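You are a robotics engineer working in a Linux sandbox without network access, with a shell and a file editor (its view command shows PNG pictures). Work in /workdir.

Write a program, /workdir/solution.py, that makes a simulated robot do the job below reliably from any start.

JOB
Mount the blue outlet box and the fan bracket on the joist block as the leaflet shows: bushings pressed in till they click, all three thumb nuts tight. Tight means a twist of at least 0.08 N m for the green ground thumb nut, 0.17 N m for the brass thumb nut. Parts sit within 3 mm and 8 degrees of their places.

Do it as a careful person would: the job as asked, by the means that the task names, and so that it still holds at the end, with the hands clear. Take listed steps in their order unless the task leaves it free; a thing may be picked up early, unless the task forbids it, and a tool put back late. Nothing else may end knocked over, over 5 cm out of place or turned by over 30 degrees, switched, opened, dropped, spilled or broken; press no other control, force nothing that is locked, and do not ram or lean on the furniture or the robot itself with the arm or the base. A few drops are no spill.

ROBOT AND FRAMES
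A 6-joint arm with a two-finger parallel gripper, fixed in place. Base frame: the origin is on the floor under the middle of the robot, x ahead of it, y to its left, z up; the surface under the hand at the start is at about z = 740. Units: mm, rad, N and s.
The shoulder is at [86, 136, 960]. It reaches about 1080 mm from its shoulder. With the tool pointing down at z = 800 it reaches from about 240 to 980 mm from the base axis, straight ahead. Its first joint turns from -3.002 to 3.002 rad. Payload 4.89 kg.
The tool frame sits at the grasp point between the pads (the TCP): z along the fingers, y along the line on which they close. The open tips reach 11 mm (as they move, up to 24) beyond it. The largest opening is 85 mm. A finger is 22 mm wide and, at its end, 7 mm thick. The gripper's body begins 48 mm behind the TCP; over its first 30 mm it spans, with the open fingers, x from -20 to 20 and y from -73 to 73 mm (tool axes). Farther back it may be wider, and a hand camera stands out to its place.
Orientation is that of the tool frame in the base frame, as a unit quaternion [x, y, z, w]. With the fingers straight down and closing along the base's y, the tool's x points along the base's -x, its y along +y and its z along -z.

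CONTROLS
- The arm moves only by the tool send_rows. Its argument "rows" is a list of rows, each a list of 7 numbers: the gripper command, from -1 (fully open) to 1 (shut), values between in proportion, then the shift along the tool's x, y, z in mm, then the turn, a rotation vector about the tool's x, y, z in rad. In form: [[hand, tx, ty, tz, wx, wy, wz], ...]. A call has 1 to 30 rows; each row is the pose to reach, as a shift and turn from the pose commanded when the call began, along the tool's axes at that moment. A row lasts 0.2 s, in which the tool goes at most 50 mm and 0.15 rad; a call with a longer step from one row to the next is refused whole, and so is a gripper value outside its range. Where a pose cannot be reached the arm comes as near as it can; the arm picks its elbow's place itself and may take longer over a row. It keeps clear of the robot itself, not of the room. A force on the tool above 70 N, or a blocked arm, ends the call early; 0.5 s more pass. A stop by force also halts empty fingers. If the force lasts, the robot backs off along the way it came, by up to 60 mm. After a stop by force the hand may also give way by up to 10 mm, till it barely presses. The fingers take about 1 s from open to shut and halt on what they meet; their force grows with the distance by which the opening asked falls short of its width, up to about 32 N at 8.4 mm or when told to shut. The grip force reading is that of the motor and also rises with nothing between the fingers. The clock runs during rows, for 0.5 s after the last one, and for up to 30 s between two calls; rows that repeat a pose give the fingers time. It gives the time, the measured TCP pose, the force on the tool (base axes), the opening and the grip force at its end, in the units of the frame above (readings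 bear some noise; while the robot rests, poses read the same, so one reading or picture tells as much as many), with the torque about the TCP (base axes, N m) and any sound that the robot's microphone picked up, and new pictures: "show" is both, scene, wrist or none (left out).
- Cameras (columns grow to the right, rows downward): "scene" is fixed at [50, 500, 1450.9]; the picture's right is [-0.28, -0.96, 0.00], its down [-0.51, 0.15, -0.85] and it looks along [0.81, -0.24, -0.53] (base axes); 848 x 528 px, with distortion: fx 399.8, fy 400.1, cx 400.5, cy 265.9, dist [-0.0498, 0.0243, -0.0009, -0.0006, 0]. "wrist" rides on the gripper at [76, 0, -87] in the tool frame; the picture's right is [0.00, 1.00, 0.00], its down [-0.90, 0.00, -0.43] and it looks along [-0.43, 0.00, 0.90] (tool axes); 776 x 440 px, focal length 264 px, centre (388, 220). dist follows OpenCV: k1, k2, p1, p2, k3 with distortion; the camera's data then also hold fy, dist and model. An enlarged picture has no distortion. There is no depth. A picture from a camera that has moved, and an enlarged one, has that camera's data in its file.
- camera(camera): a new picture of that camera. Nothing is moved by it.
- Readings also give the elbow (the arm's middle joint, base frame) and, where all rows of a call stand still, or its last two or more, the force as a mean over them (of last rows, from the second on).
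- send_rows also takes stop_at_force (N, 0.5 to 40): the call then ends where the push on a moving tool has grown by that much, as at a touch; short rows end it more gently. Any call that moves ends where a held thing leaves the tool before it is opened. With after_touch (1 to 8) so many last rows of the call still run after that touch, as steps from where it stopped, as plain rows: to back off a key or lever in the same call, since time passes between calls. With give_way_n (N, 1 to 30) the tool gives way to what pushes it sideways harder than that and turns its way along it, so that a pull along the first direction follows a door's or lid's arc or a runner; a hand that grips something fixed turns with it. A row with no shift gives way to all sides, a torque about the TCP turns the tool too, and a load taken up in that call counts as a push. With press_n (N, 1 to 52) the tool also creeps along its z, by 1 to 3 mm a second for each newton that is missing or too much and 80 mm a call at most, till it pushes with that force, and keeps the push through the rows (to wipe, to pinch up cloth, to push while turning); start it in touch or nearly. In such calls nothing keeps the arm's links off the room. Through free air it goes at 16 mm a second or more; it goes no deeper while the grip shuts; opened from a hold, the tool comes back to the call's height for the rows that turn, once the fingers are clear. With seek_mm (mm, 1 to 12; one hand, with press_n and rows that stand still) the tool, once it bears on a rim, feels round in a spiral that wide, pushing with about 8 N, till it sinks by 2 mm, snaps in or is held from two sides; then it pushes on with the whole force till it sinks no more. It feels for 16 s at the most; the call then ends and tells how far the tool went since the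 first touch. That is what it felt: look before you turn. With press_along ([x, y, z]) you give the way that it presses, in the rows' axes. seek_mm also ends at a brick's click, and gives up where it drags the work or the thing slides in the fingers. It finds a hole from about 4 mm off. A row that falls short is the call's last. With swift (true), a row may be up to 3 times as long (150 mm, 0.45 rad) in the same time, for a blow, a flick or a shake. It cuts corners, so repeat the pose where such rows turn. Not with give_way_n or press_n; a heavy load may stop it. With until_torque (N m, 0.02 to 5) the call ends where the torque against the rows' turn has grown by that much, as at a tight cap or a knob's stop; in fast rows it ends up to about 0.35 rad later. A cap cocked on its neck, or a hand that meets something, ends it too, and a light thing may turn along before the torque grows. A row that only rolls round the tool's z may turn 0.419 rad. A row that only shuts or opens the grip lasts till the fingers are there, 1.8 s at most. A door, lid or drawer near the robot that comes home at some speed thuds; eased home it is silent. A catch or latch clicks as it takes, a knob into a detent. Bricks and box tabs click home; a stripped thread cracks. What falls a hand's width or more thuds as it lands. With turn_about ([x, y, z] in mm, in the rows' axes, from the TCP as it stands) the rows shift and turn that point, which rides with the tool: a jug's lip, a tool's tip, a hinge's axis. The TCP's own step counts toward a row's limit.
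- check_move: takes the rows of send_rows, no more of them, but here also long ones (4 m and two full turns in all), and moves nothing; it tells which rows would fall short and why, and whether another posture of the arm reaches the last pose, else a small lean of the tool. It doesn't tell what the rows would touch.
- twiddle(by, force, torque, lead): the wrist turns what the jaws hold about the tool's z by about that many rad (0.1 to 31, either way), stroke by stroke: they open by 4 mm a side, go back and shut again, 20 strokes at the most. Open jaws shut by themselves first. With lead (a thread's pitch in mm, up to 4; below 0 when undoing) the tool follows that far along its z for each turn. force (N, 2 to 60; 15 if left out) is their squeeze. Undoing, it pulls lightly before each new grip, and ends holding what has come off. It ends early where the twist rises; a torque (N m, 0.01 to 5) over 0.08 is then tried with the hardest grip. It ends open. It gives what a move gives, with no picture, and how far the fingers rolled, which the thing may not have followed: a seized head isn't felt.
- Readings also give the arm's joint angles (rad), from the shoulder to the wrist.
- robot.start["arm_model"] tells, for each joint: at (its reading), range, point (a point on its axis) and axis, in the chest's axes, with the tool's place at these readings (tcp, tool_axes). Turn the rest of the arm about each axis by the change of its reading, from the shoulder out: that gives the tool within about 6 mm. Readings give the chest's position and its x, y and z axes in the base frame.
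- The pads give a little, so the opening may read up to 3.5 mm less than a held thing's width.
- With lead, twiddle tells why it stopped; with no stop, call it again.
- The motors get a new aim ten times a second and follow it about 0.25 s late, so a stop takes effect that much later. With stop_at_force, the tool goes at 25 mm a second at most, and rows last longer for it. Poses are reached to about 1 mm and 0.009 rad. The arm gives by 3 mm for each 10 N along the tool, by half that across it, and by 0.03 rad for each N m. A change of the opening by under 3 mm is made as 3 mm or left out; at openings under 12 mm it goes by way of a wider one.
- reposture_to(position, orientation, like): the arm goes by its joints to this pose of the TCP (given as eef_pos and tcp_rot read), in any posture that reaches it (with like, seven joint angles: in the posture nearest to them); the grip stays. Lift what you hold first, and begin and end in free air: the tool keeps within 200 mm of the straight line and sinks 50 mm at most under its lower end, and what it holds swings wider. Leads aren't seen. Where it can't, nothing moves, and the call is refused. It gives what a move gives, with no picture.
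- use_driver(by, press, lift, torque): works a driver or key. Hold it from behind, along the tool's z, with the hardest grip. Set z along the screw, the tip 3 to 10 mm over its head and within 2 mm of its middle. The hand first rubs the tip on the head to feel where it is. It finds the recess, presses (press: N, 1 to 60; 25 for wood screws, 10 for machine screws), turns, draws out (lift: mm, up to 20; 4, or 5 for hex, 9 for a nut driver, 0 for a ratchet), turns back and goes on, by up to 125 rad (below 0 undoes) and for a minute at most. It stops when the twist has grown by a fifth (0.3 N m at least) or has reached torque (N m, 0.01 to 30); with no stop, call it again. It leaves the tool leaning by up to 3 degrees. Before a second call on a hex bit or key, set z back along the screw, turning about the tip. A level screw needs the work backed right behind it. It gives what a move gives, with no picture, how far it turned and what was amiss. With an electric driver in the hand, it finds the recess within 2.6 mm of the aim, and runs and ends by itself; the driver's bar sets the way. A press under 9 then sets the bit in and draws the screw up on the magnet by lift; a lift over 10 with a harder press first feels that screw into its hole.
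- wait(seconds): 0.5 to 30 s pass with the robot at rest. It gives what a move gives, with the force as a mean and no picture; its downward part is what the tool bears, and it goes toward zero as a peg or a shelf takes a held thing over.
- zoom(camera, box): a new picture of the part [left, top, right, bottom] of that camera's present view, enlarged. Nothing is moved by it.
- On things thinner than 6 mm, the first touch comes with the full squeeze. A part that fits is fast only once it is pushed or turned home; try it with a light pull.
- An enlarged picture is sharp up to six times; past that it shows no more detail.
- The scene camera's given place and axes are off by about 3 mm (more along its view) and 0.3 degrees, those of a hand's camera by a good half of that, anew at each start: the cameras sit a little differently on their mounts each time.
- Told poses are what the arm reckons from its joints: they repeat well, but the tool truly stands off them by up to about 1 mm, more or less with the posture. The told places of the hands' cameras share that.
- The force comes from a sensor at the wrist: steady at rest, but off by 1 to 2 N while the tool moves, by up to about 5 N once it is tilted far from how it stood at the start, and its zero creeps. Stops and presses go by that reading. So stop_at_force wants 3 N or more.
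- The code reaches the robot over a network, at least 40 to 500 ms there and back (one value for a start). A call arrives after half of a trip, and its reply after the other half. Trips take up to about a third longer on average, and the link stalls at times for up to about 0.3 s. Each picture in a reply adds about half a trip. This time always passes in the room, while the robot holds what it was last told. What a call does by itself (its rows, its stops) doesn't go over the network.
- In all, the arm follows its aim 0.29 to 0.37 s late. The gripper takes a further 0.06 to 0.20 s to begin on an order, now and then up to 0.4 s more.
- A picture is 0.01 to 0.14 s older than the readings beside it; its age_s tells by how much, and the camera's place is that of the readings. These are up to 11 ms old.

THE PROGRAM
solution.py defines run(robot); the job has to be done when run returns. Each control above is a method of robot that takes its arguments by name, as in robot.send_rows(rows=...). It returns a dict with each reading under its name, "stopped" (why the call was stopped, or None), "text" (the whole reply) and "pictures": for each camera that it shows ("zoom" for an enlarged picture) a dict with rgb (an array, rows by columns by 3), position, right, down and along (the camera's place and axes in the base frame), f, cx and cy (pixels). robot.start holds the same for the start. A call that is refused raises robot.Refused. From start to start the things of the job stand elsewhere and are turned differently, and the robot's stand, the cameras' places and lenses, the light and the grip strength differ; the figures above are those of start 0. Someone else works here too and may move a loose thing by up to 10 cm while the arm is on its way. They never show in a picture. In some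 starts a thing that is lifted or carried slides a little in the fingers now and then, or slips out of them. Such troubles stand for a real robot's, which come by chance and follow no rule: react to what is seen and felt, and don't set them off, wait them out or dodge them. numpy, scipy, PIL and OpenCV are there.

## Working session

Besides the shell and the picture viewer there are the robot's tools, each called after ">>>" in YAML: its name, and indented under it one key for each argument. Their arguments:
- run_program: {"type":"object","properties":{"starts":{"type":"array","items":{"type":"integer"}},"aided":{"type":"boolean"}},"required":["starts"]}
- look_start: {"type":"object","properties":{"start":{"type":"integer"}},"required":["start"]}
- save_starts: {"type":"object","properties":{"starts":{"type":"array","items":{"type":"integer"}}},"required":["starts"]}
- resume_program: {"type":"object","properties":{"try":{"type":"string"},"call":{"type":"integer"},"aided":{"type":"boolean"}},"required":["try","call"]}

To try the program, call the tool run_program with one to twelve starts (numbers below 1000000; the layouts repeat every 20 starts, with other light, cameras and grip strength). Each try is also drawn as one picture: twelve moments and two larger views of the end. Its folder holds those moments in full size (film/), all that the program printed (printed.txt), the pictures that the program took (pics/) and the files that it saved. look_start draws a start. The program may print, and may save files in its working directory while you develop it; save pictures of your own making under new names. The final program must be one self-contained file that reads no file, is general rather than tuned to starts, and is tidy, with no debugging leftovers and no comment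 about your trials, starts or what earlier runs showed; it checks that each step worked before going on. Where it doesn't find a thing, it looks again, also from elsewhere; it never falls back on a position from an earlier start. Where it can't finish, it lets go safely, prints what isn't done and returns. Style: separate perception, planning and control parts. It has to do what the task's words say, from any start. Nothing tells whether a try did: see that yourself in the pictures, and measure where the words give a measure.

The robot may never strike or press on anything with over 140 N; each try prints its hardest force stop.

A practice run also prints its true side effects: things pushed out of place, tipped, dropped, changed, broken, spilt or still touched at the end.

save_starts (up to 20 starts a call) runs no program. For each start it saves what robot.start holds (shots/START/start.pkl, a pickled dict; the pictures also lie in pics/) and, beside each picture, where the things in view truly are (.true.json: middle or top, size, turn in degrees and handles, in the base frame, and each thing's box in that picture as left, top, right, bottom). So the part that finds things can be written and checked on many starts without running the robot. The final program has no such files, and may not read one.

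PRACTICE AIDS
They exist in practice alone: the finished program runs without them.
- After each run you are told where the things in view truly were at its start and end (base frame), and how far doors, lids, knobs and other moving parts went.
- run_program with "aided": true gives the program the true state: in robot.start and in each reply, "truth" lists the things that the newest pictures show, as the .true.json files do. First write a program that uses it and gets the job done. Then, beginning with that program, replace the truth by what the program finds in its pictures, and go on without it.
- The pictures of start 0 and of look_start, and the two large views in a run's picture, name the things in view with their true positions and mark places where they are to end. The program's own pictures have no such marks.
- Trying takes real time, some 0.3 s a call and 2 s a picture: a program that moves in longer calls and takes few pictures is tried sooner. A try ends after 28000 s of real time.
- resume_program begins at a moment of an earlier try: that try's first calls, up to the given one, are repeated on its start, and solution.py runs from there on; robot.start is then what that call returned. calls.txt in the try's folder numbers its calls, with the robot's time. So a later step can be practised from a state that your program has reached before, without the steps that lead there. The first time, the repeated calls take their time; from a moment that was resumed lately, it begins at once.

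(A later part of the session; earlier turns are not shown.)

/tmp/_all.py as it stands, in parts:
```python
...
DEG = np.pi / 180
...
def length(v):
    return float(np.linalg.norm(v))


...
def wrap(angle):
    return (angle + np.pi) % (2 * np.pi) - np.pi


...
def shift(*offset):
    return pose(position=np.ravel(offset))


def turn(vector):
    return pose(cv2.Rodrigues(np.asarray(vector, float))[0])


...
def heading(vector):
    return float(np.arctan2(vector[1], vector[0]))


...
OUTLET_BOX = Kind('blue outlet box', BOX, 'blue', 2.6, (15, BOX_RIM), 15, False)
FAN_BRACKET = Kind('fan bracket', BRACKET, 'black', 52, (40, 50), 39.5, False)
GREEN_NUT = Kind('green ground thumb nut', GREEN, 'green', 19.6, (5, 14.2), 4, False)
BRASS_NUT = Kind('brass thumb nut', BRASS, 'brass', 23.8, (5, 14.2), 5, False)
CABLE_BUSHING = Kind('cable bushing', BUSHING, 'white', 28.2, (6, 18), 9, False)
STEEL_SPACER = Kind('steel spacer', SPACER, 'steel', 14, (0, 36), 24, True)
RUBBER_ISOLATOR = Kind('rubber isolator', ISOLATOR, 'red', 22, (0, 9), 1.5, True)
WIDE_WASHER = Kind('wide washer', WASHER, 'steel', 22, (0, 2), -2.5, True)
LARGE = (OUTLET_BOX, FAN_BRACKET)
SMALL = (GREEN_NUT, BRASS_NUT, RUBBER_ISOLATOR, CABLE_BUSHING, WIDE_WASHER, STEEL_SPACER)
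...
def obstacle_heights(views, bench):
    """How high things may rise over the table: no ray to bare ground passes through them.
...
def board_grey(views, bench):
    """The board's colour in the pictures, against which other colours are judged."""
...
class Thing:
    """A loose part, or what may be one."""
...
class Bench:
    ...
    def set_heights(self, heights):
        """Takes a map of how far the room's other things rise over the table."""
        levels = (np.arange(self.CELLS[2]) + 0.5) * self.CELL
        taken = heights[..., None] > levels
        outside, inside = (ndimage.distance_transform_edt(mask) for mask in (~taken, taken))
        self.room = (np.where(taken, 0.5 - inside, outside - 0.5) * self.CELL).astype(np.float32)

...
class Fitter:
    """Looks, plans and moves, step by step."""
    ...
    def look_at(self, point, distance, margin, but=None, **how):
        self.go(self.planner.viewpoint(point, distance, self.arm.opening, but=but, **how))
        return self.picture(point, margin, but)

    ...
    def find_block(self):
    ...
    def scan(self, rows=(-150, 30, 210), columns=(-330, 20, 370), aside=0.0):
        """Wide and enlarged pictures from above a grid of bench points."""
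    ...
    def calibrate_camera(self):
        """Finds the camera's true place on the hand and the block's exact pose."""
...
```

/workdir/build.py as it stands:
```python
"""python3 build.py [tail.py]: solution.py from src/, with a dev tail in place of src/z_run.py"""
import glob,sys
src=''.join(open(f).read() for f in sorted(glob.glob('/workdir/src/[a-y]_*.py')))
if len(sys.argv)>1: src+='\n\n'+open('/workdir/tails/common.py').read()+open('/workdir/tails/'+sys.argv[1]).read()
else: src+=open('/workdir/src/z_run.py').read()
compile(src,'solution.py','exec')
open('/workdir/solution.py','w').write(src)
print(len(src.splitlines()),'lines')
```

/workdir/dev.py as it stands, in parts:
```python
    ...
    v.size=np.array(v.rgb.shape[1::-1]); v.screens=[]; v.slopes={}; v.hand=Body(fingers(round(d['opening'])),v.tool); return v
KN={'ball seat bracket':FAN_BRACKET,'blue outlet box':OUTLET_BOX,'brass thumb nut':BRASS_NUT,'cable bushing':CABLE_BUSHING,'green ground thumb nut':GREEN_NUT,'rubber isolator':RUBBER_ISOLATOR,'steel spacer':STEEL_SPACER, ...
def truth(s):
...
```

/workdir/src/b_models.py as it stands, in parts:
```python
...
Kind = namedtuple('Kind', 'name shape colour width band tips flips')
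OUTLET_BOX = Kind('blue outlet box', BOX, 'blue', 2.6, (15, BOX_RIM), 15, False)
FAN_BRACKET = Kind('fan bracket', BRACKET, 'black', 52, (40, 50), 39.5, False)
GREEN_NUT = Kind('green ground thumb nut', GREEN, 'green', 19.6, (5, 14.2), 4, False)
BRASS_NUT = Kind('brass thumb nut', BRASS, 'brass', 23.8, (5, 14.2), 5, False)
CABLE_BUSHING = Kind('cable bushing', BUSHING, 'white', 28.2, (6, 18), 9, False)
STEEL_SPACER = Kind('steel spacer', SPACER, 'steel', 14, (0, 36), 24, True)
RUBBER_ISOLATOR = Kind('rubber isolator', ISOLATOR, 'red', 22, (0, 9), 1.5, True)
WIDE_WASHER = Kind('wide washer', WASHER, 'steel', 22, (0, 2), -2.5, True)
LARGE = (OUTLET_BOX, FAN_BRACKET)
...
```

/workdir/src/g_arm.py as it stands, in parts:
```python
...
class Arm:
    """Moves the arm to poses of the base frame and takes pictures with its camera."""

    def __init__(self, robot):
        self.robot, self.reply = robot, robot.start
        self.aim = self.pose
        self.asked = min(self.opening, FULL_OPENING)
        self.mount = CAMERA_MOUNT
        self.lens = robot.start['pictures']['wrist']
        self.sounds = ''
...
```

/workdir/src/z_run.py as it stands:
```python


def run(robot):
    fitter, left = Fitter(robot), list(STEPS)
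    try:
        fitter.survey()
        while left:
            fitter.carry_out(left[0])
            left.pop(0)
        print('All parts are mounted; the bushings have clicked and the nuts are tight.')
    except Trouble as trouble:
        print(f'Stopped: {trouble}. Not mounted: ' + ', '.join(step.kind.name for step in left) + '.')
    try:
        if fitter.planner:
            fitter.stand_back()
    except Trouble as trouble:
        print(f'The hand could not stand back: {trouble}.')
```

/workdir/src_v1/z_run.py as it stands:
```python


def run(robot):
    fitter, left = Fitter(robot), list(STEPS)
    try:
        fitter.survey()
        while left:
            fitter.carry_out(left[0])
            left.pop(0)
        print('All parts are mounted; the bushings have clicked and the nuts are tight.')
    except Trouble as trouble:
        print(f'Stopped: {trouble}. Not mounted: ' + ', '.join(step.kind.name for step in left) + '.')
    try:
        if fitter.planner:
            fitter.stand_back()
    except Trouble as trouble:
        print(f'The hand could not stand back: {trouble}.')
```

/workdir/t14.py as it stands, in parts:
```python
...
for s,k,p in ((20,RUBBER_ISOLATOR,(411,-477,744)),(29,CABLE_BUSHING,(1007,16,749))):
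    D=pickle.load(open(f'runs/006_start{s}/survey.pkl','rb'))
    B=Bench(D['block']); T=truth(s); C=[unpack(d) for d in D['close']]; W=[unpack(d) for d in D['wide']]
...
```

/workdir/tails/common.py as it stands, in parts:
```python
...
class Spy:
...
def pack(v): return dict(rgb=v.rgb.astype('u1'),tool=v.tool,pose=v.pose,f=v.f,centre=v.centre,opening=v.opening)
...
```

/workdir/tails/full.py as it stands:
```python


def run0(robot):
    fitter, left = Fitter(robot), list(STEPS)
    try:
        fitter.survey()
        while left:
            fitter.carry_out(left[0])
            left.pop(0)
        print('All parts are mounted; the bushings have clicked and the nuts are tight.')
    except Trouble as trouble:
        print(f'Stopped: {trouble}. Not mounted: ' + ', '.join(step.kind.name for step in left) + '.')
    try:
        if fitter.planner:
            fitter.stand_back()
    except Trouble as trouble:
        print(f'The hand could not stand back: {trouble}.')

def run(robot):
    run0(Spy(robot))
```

View /tmp/m.png

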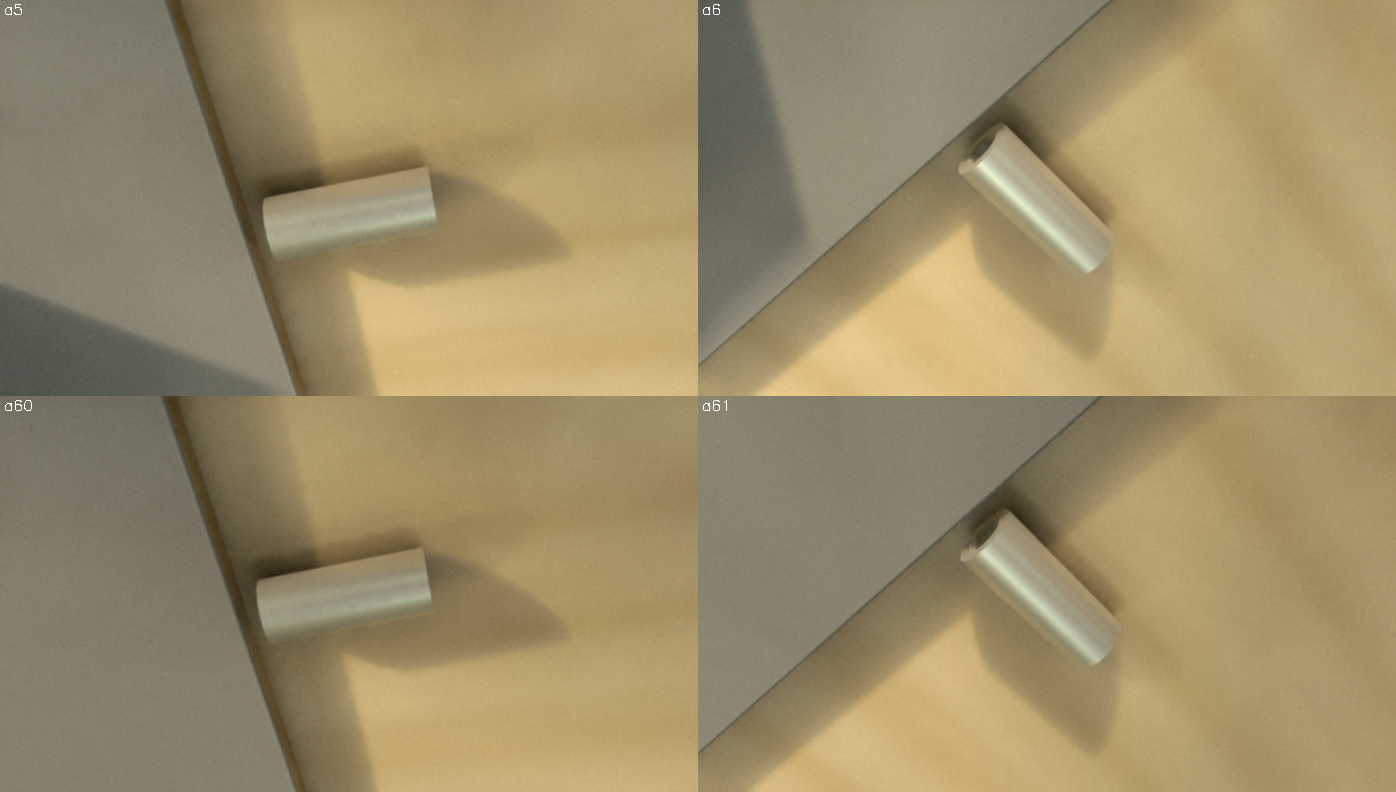

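```bash
cd /workdir && python3 - <<'EOF'
s=open('tails/full.py').read()
open('tails/wrap.py','w').write(s[:s.index('def run0')])
open('tails/full.py','w').write(s[s.index('def run0'):])
b=open('build.py').read().replace("open('/workdir/tails/common.py').read()+","open('/workdir/tails/common.py').read()+open('/workdir/tails/wrap.py').read()+")
open('build.py','w').write(b)
EOF
cat > tails/collect.py <<'EOF'
KN={'ball seat bracket':FAN_BRACKET,'blue outlet box':OUTLET_BOX,'brass thumb nut':BRASS_NUT,'cable bushing':CABLE_BUSHING,'green ground thumb nut':GREEN_NUT,'rubber isolator':RUBBER_ISOLATOR,'steel spacer':STEEL_SPACER,'wide washer':WIDE_WASHER}
class TruthSpy(Spy):
    seen=[]; last=None
    def __getattr__(s,name):
        f=Spy.__getattr__(s,name)
        def call(**k):
            out=f(**k)
            if name in('zoom','camera'):
                s.last=out.get('truth'); s.seen.append(s.last)
            return out
        return call
def things_of(t):
    if isinstance(t,dict):
        if 'things' in t: return t['things']
        return [x for v in t.values() for x in things_of(v)]
    return list(t or [])
def run(robot):
    spy=TruthSpy(robot); F=Fitter(spy); F.inspect_real=F.inspect
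    F.find_block(); spy.seen.clear(); wide,close=F.scan(); scan_truth=list(spy.seen)
    B=F.bench; B.set_heights(obstacle_heights(wide,B)); F.calibrate_camera(); B=F.bench
    for view in wide+close: view.pose=view.tool@F.arm.mount
    F.wide_views=wide; B.grey=board_grey(wide,B)
    T=[]
    for tr in scan_truth[::-1]:
        for t in things_of(tr):
            if t.get('name') in KN and not any(o['name']==t['name'] and (KN[t['name']] in LARGE or length(np.subtract(o['centre'],t['centre']))<12) for o in T): T.append(t)
    B.loose=[Thing(KN[t['name']],shift(t['centre'])@turn(t['yaw']*DEG*Z)@shift(-KN[t['name']].shape.middle)) for t in T]
    B.set_heights(obstacle_heights(wide,B))
    pickle.dump(dict(block=B.block,grey=B.grey,mount=F.arm.mount,wide=[pack(v) for v in wide],close=[pack(v) for v in close],truth=T,scan_truth=scan_truth,start={k:v for k,v in robot.start.items() if k!='pictures'}),open('survey.pkl','wb'))
    out=[]; rng=np.random.default_rng(0)
    for t,thing in zip(T,B.loose):
        size=thing.kind.shape.radius; tilt=t.get('tilt',0); hows=[dict(facing=heading(thing.middle)+a*DEG,slant=30*DEG,pitch=14*DEG) for a in(-30,30)]
        if 15<tilt<165 and thing.kind in SMALL:
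            hows+=[dict(facing=(t['yaw']+a)*DEG,slant=40*DEG,pitch=20*DEG) for a in(90,270)]+[dict(slant=3*DEG,pitch=-15*DEG),dict(facing=heading(thing.middle)+90*DEG,slant=30*DEG,pitch=14*DEG)]
        views=[]; aim=thing.middle+np.r_[rng.normal(0,2,2),0]
        for how in hows:
            try: views.append((pack(F.look_at(aim,160+size,size+22,thing,**how)),things_of(spy.last)))
            except Trouble as e: print('trouble',t['name'],e)
        out.append((t,aim,views)); print(t['name'],t['centre'],t['yaw'],tilt,len(views))
    pickle.dump(out,open('parts.pkl','wb'))
EOF
python3 build.py collect.py; python3 -c "
import json;d=json.load(open('shots/5/pics/000_scene.true.json'));print(d.keys());print([t for t in d['things'] if 'spacer' in t['name']])"; df -h /workdir | tail -1; nproc
```

```text
2075 lines
dict_keys(['time_s', 'things'])
[{'name': 'steel spacer', 'centre': [583.0, 194.0, 747.0], 'size': [14.0, 13.0, 36.0], 'yaw': -179.0, 'tilt': 90, 'foot_top_z': [737.0, 756.0], 'box': [374, 465, 393, 482]}, {'name': 'steel spacer', 'centre': [673.0, 244.0, 758.0], 'size': [14.0, 13.0, 36.0], 'yaw': 132.0, 'tilt': 0, 'foot_top_z': [740.0, 776.0], 'box': [333, 449, 341, 467]}]
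/dev/vda        252G  3.4G   78G   5% /
2
```

>>> run_program:
  starts: [64,65]
  aided: true

```text
start 64: the program ran to its end; ended at 271 s after 112 calls; force stops 0; side effects: none; picture: runs/020_start64/film.png
truly, at the start (base frame, mm): blue outlet box middle [703.0, 64.0, 768.0], turned 92.0 degrees; steel spacer middle [482.0, -270.0, 747.0], turned -93.0 degrees; rubber isolator middle [735.0, -95.0, 753.0], turned -173.0 degrees; wide washer middle [628.0, -420.0, 759.0], turned -90.0 degrees; steel spacer middle [568.0, 106.0, 767.0], turned -151.0 degrees; rubber isolator middle [702.0, -312.0, 753.0], turned -36.0 degrees; wide washer middle [568.0, -420.0, 759.0], turned -90.0 degrees; ball seat bracket middle [701.0, -425.0, 774.0], turned -90.0 degrees; green ground thumb nut middle [595.0, 187.0, 749.0], turned 177.0 degrees; cable bushing middle [764.0, 237.0, 749.0], turned 119.0 degrees; brass thumb nut middle [628.0, -485.0, 756.0], turned 90.0 degrees; cable bushing middle [533.0, 206.0, 749.0], turned 27.0 degrees; brass thumb nut middle [568.0, -485.0, 756.0], turned 90.0 degrees; joist block middle [598.0, -190.0, 803.0], turned -90.0 degrees; grey kit board middle [623.0, -190.0, 751.0], turned -90.0 degrees
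truly, at the end (base frame, mm): blue outlet box middle [703.0, 64.0, 768.0], turned 92.0 degrees; steel spacer middle [482.0, -270.0, 747.0], turned -93.0 degrees; rubber isolator middle [735.0, -95.0, 753.0], turned -173.0 degrees; wide washer middle [628.0, -420.0, 759.0], turned -90.0 degrees; steel spacer middle [568.0, 106.0, 767.0], turned -151.0 degrees; rubber isolator middle [702.0, -312.0, 753.0], turned -36.0 degrees; wide washer middle [568.0, -420.0, 759.0], turned -90.0 degrees; ball seat bracket middle [701.0, -425.0, 774.0], turned -90.0 degrees; green ground thumb nut middle [595.0, 187.0, 749.0], turned 177.0 degrees; cable bushing middle [764.0, 237.0, 749.0], turned 119.0 degrees; brass thumb nut middle [628.0, -485.0, 756.0], turned 90.0 degrees; cable bushing middle [533.0, 206.0, 749.0], turned 27.0 degrees; brass thumb nut middle [568.0, -485.0, 756.0], turned 90.0 degrees; joist block middle [598.0, -190.0, 803.0], turned -90.0 degrees; grey kit board middle [623.0, -190.0, 751.0], turned -90.0 degrees; blue plug middle [654.0, -708.0, 746.0], turned 179.0 degrees
  scan 1 () {}
  calib [ 0.44  0.35  0.61  0.27 -0.05  1.47] [ 598.19 -190.09  794.87] T0.1 Y-0.2 [0.89 0.84 0.84 0.87 0.89 0.91 0.88]
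blue outlet box [703.0, 64.0, 768.0] 92.0 0 2
steel spacer [482.0, -270.0, 747.0] -93.0 90 6
rubber isolator [735.0, -95.0, 753.0] -173.0 0 2
steel spacer [568.0, 106.0, 767.0] -151.0 0 2
rubber isolator [702.0, -312.0, 753.0] -36.0 0 2
ball seat bracket [701.0, -425.0, 774.0] -90.0 0 2
green ground thumb nut [595.0, 187.0, 749.0] 177.0 90 6
cable bushing [764.0, 237.0, 749.0] 119.0 0 2
brass thumb nut [628.0, -485.0, 756.0] 90.0 0 2
cable bushing [533.0, 206.0, 749.0] 27.0 0 2
brass thumb nut [568.0, -485.0, 756.0] 90.0 0 2
wide washer [628.0, -420.0, 759.0] -90.0 0 2
wide washer [568.0, -420.0, 759.0] -90.0 0 2

start 65: the program ran to its end; ended at 275 s after 116 calls; force stops 0; side effects: none; picture: runs/020_start65/film.png
truly, at the start (base frame, mm): blue outlet box middle [618.0, 22.0, 768.0], turned -90.0 degrees; steel spacer middle [583.0, 194.0, 747.0], turned -179.0 degrees; rubber isolator middle [494.0, -561.0, 750.0], turned 2.0 degrees; wide washer middle [578.0, -420.0, 759.0], turned -90.0 degrees; steel spacer middle [673.0, 244.0, 758.0], turned 132.0 degrees; rubber isolator middle [357.0, -365.0, 744.0], turned 53.0 degrees; wide washer middle [518.0, -420.0, 759.0], turned -90.0 degrees; ball seat bracket middle [651.0, -425.0, 774.0], turned -90.0 degrees; green ground thumb nut middle [360.0, 9.0, 748.0], turned 138.0 degrees; cable bushing middle [685.0, 130.0, 758.0], turned 75.0 degrees; brass thumb nut middle [578.0, -485.0, 756.0], turned 90.0 degrees; cable bushing middle [498.0, 63.0, 758.0], turned -140.0 degrees; brass thumb nut middle [518.0, -485.0, 756.0], turned 90.0 degrees; joist block middle [548.0, -190.0, 803.0], turned -90.0 degrees; grey kit board middle [573.0, -190.0, 751.0], turned -90.0 degrees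; outlet box leaflet middle [835.0, -209.0, 873.0], turned -84.0 degrees
truly, at the end (base frame, mm): blue outlet box middle [618.0, 22.0, 768.0], turned -90.0 degrees; steel spacer middle [583.0, 194.0, 747.0], turned -179.0 degrees; rubber isolator middle [494.0, -561.0, 750.0], turned 2.0 degrees; wide washer middle [578.0, -420.0, 759.0], turned -90.0 degrees; steel spacer middle [673.0, 244.0, 758.0], turned 132.0 degrees; rubber isolator middle [357.0, -365.0, 744.0], turned 53.0 degrees; wide washer middle [518.0, -420.0, 759.0], turned -90.0 degrees; ball seat bracket middle [651.0, -425.0, 774.0], turned -90.0 degrees; green ground thumb nut middle [360.0, 9.0, 748.0], turned 138.0 degrees; cable bushing middle [685.0, 130.0, 758.0], turned 75.0 degrees; brass thumb nut middle [578.0, -485.0, 756.0], turned 90.0 degrees; cable bushing middle [498.0, 63.0, 758.0], turned -140.0 degrees; brass thumb nut middle [518.0, -485.0, 756.0], turned 90.0 degrees; joist block middle [548.0, -190.0, 803.0], turned -90.0 degrees; grey kit board middle [573.0, -190.0, 751.0], turned -90.0 degrees; blue plug middle [604.0, -708.0, 746.0], turned 179.0 degrees
  scan 1 () {}
  calib [ 0.29  0.51 -0.04 -0.24  1.35  0.61] [ 548.16 -190.21  794.97] T0.1 Y-0.1 [0.91 0.91 0.89 0.91 0.9  0.92 0.88]
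blue outlet box [618.0, 22.0, 768.0] -90.0 0 2
steel spacer [583.0, 194.0, 747.0] -179.0 90 6
rubber isolator [494.0, -561.0, 750.0] 2.0 90 6
steel spacer [673.0, 244.0, 758.0] 132.0 0 2
rubber isolator [357.0, -365.0, 744.0] 53.0 0 2
wide washer [518.0, -420.0, 759.0] -90.0 0 2
ball seat bracket [651.0, -425.0, 774.0] -90.0 0 2
green ground thumb nut [360.0, 9.0, 748.0] 138.0 0 2
cable bushing [685.0, 130.0, 758.0] 75.0 0 2
brass thumb nut [578.0, -485.0, 756.0] 90.0 0 2
cable bushing [498.0, 63.0, 758.0] -140.0 0 2
brass thumb nut [518.0, -485.0, 756.0] 90.0 0 2
wide washer [578.0, -420.0, 759.0] -90.0 0 2
```

```bash
cd /workdir && sed -i "s/out.append((t,aim,views)); print(.*$/out.append((t,aim,views))/" tails/collect.py && python3 build.py collect.py
```

```text
2075 lines
```

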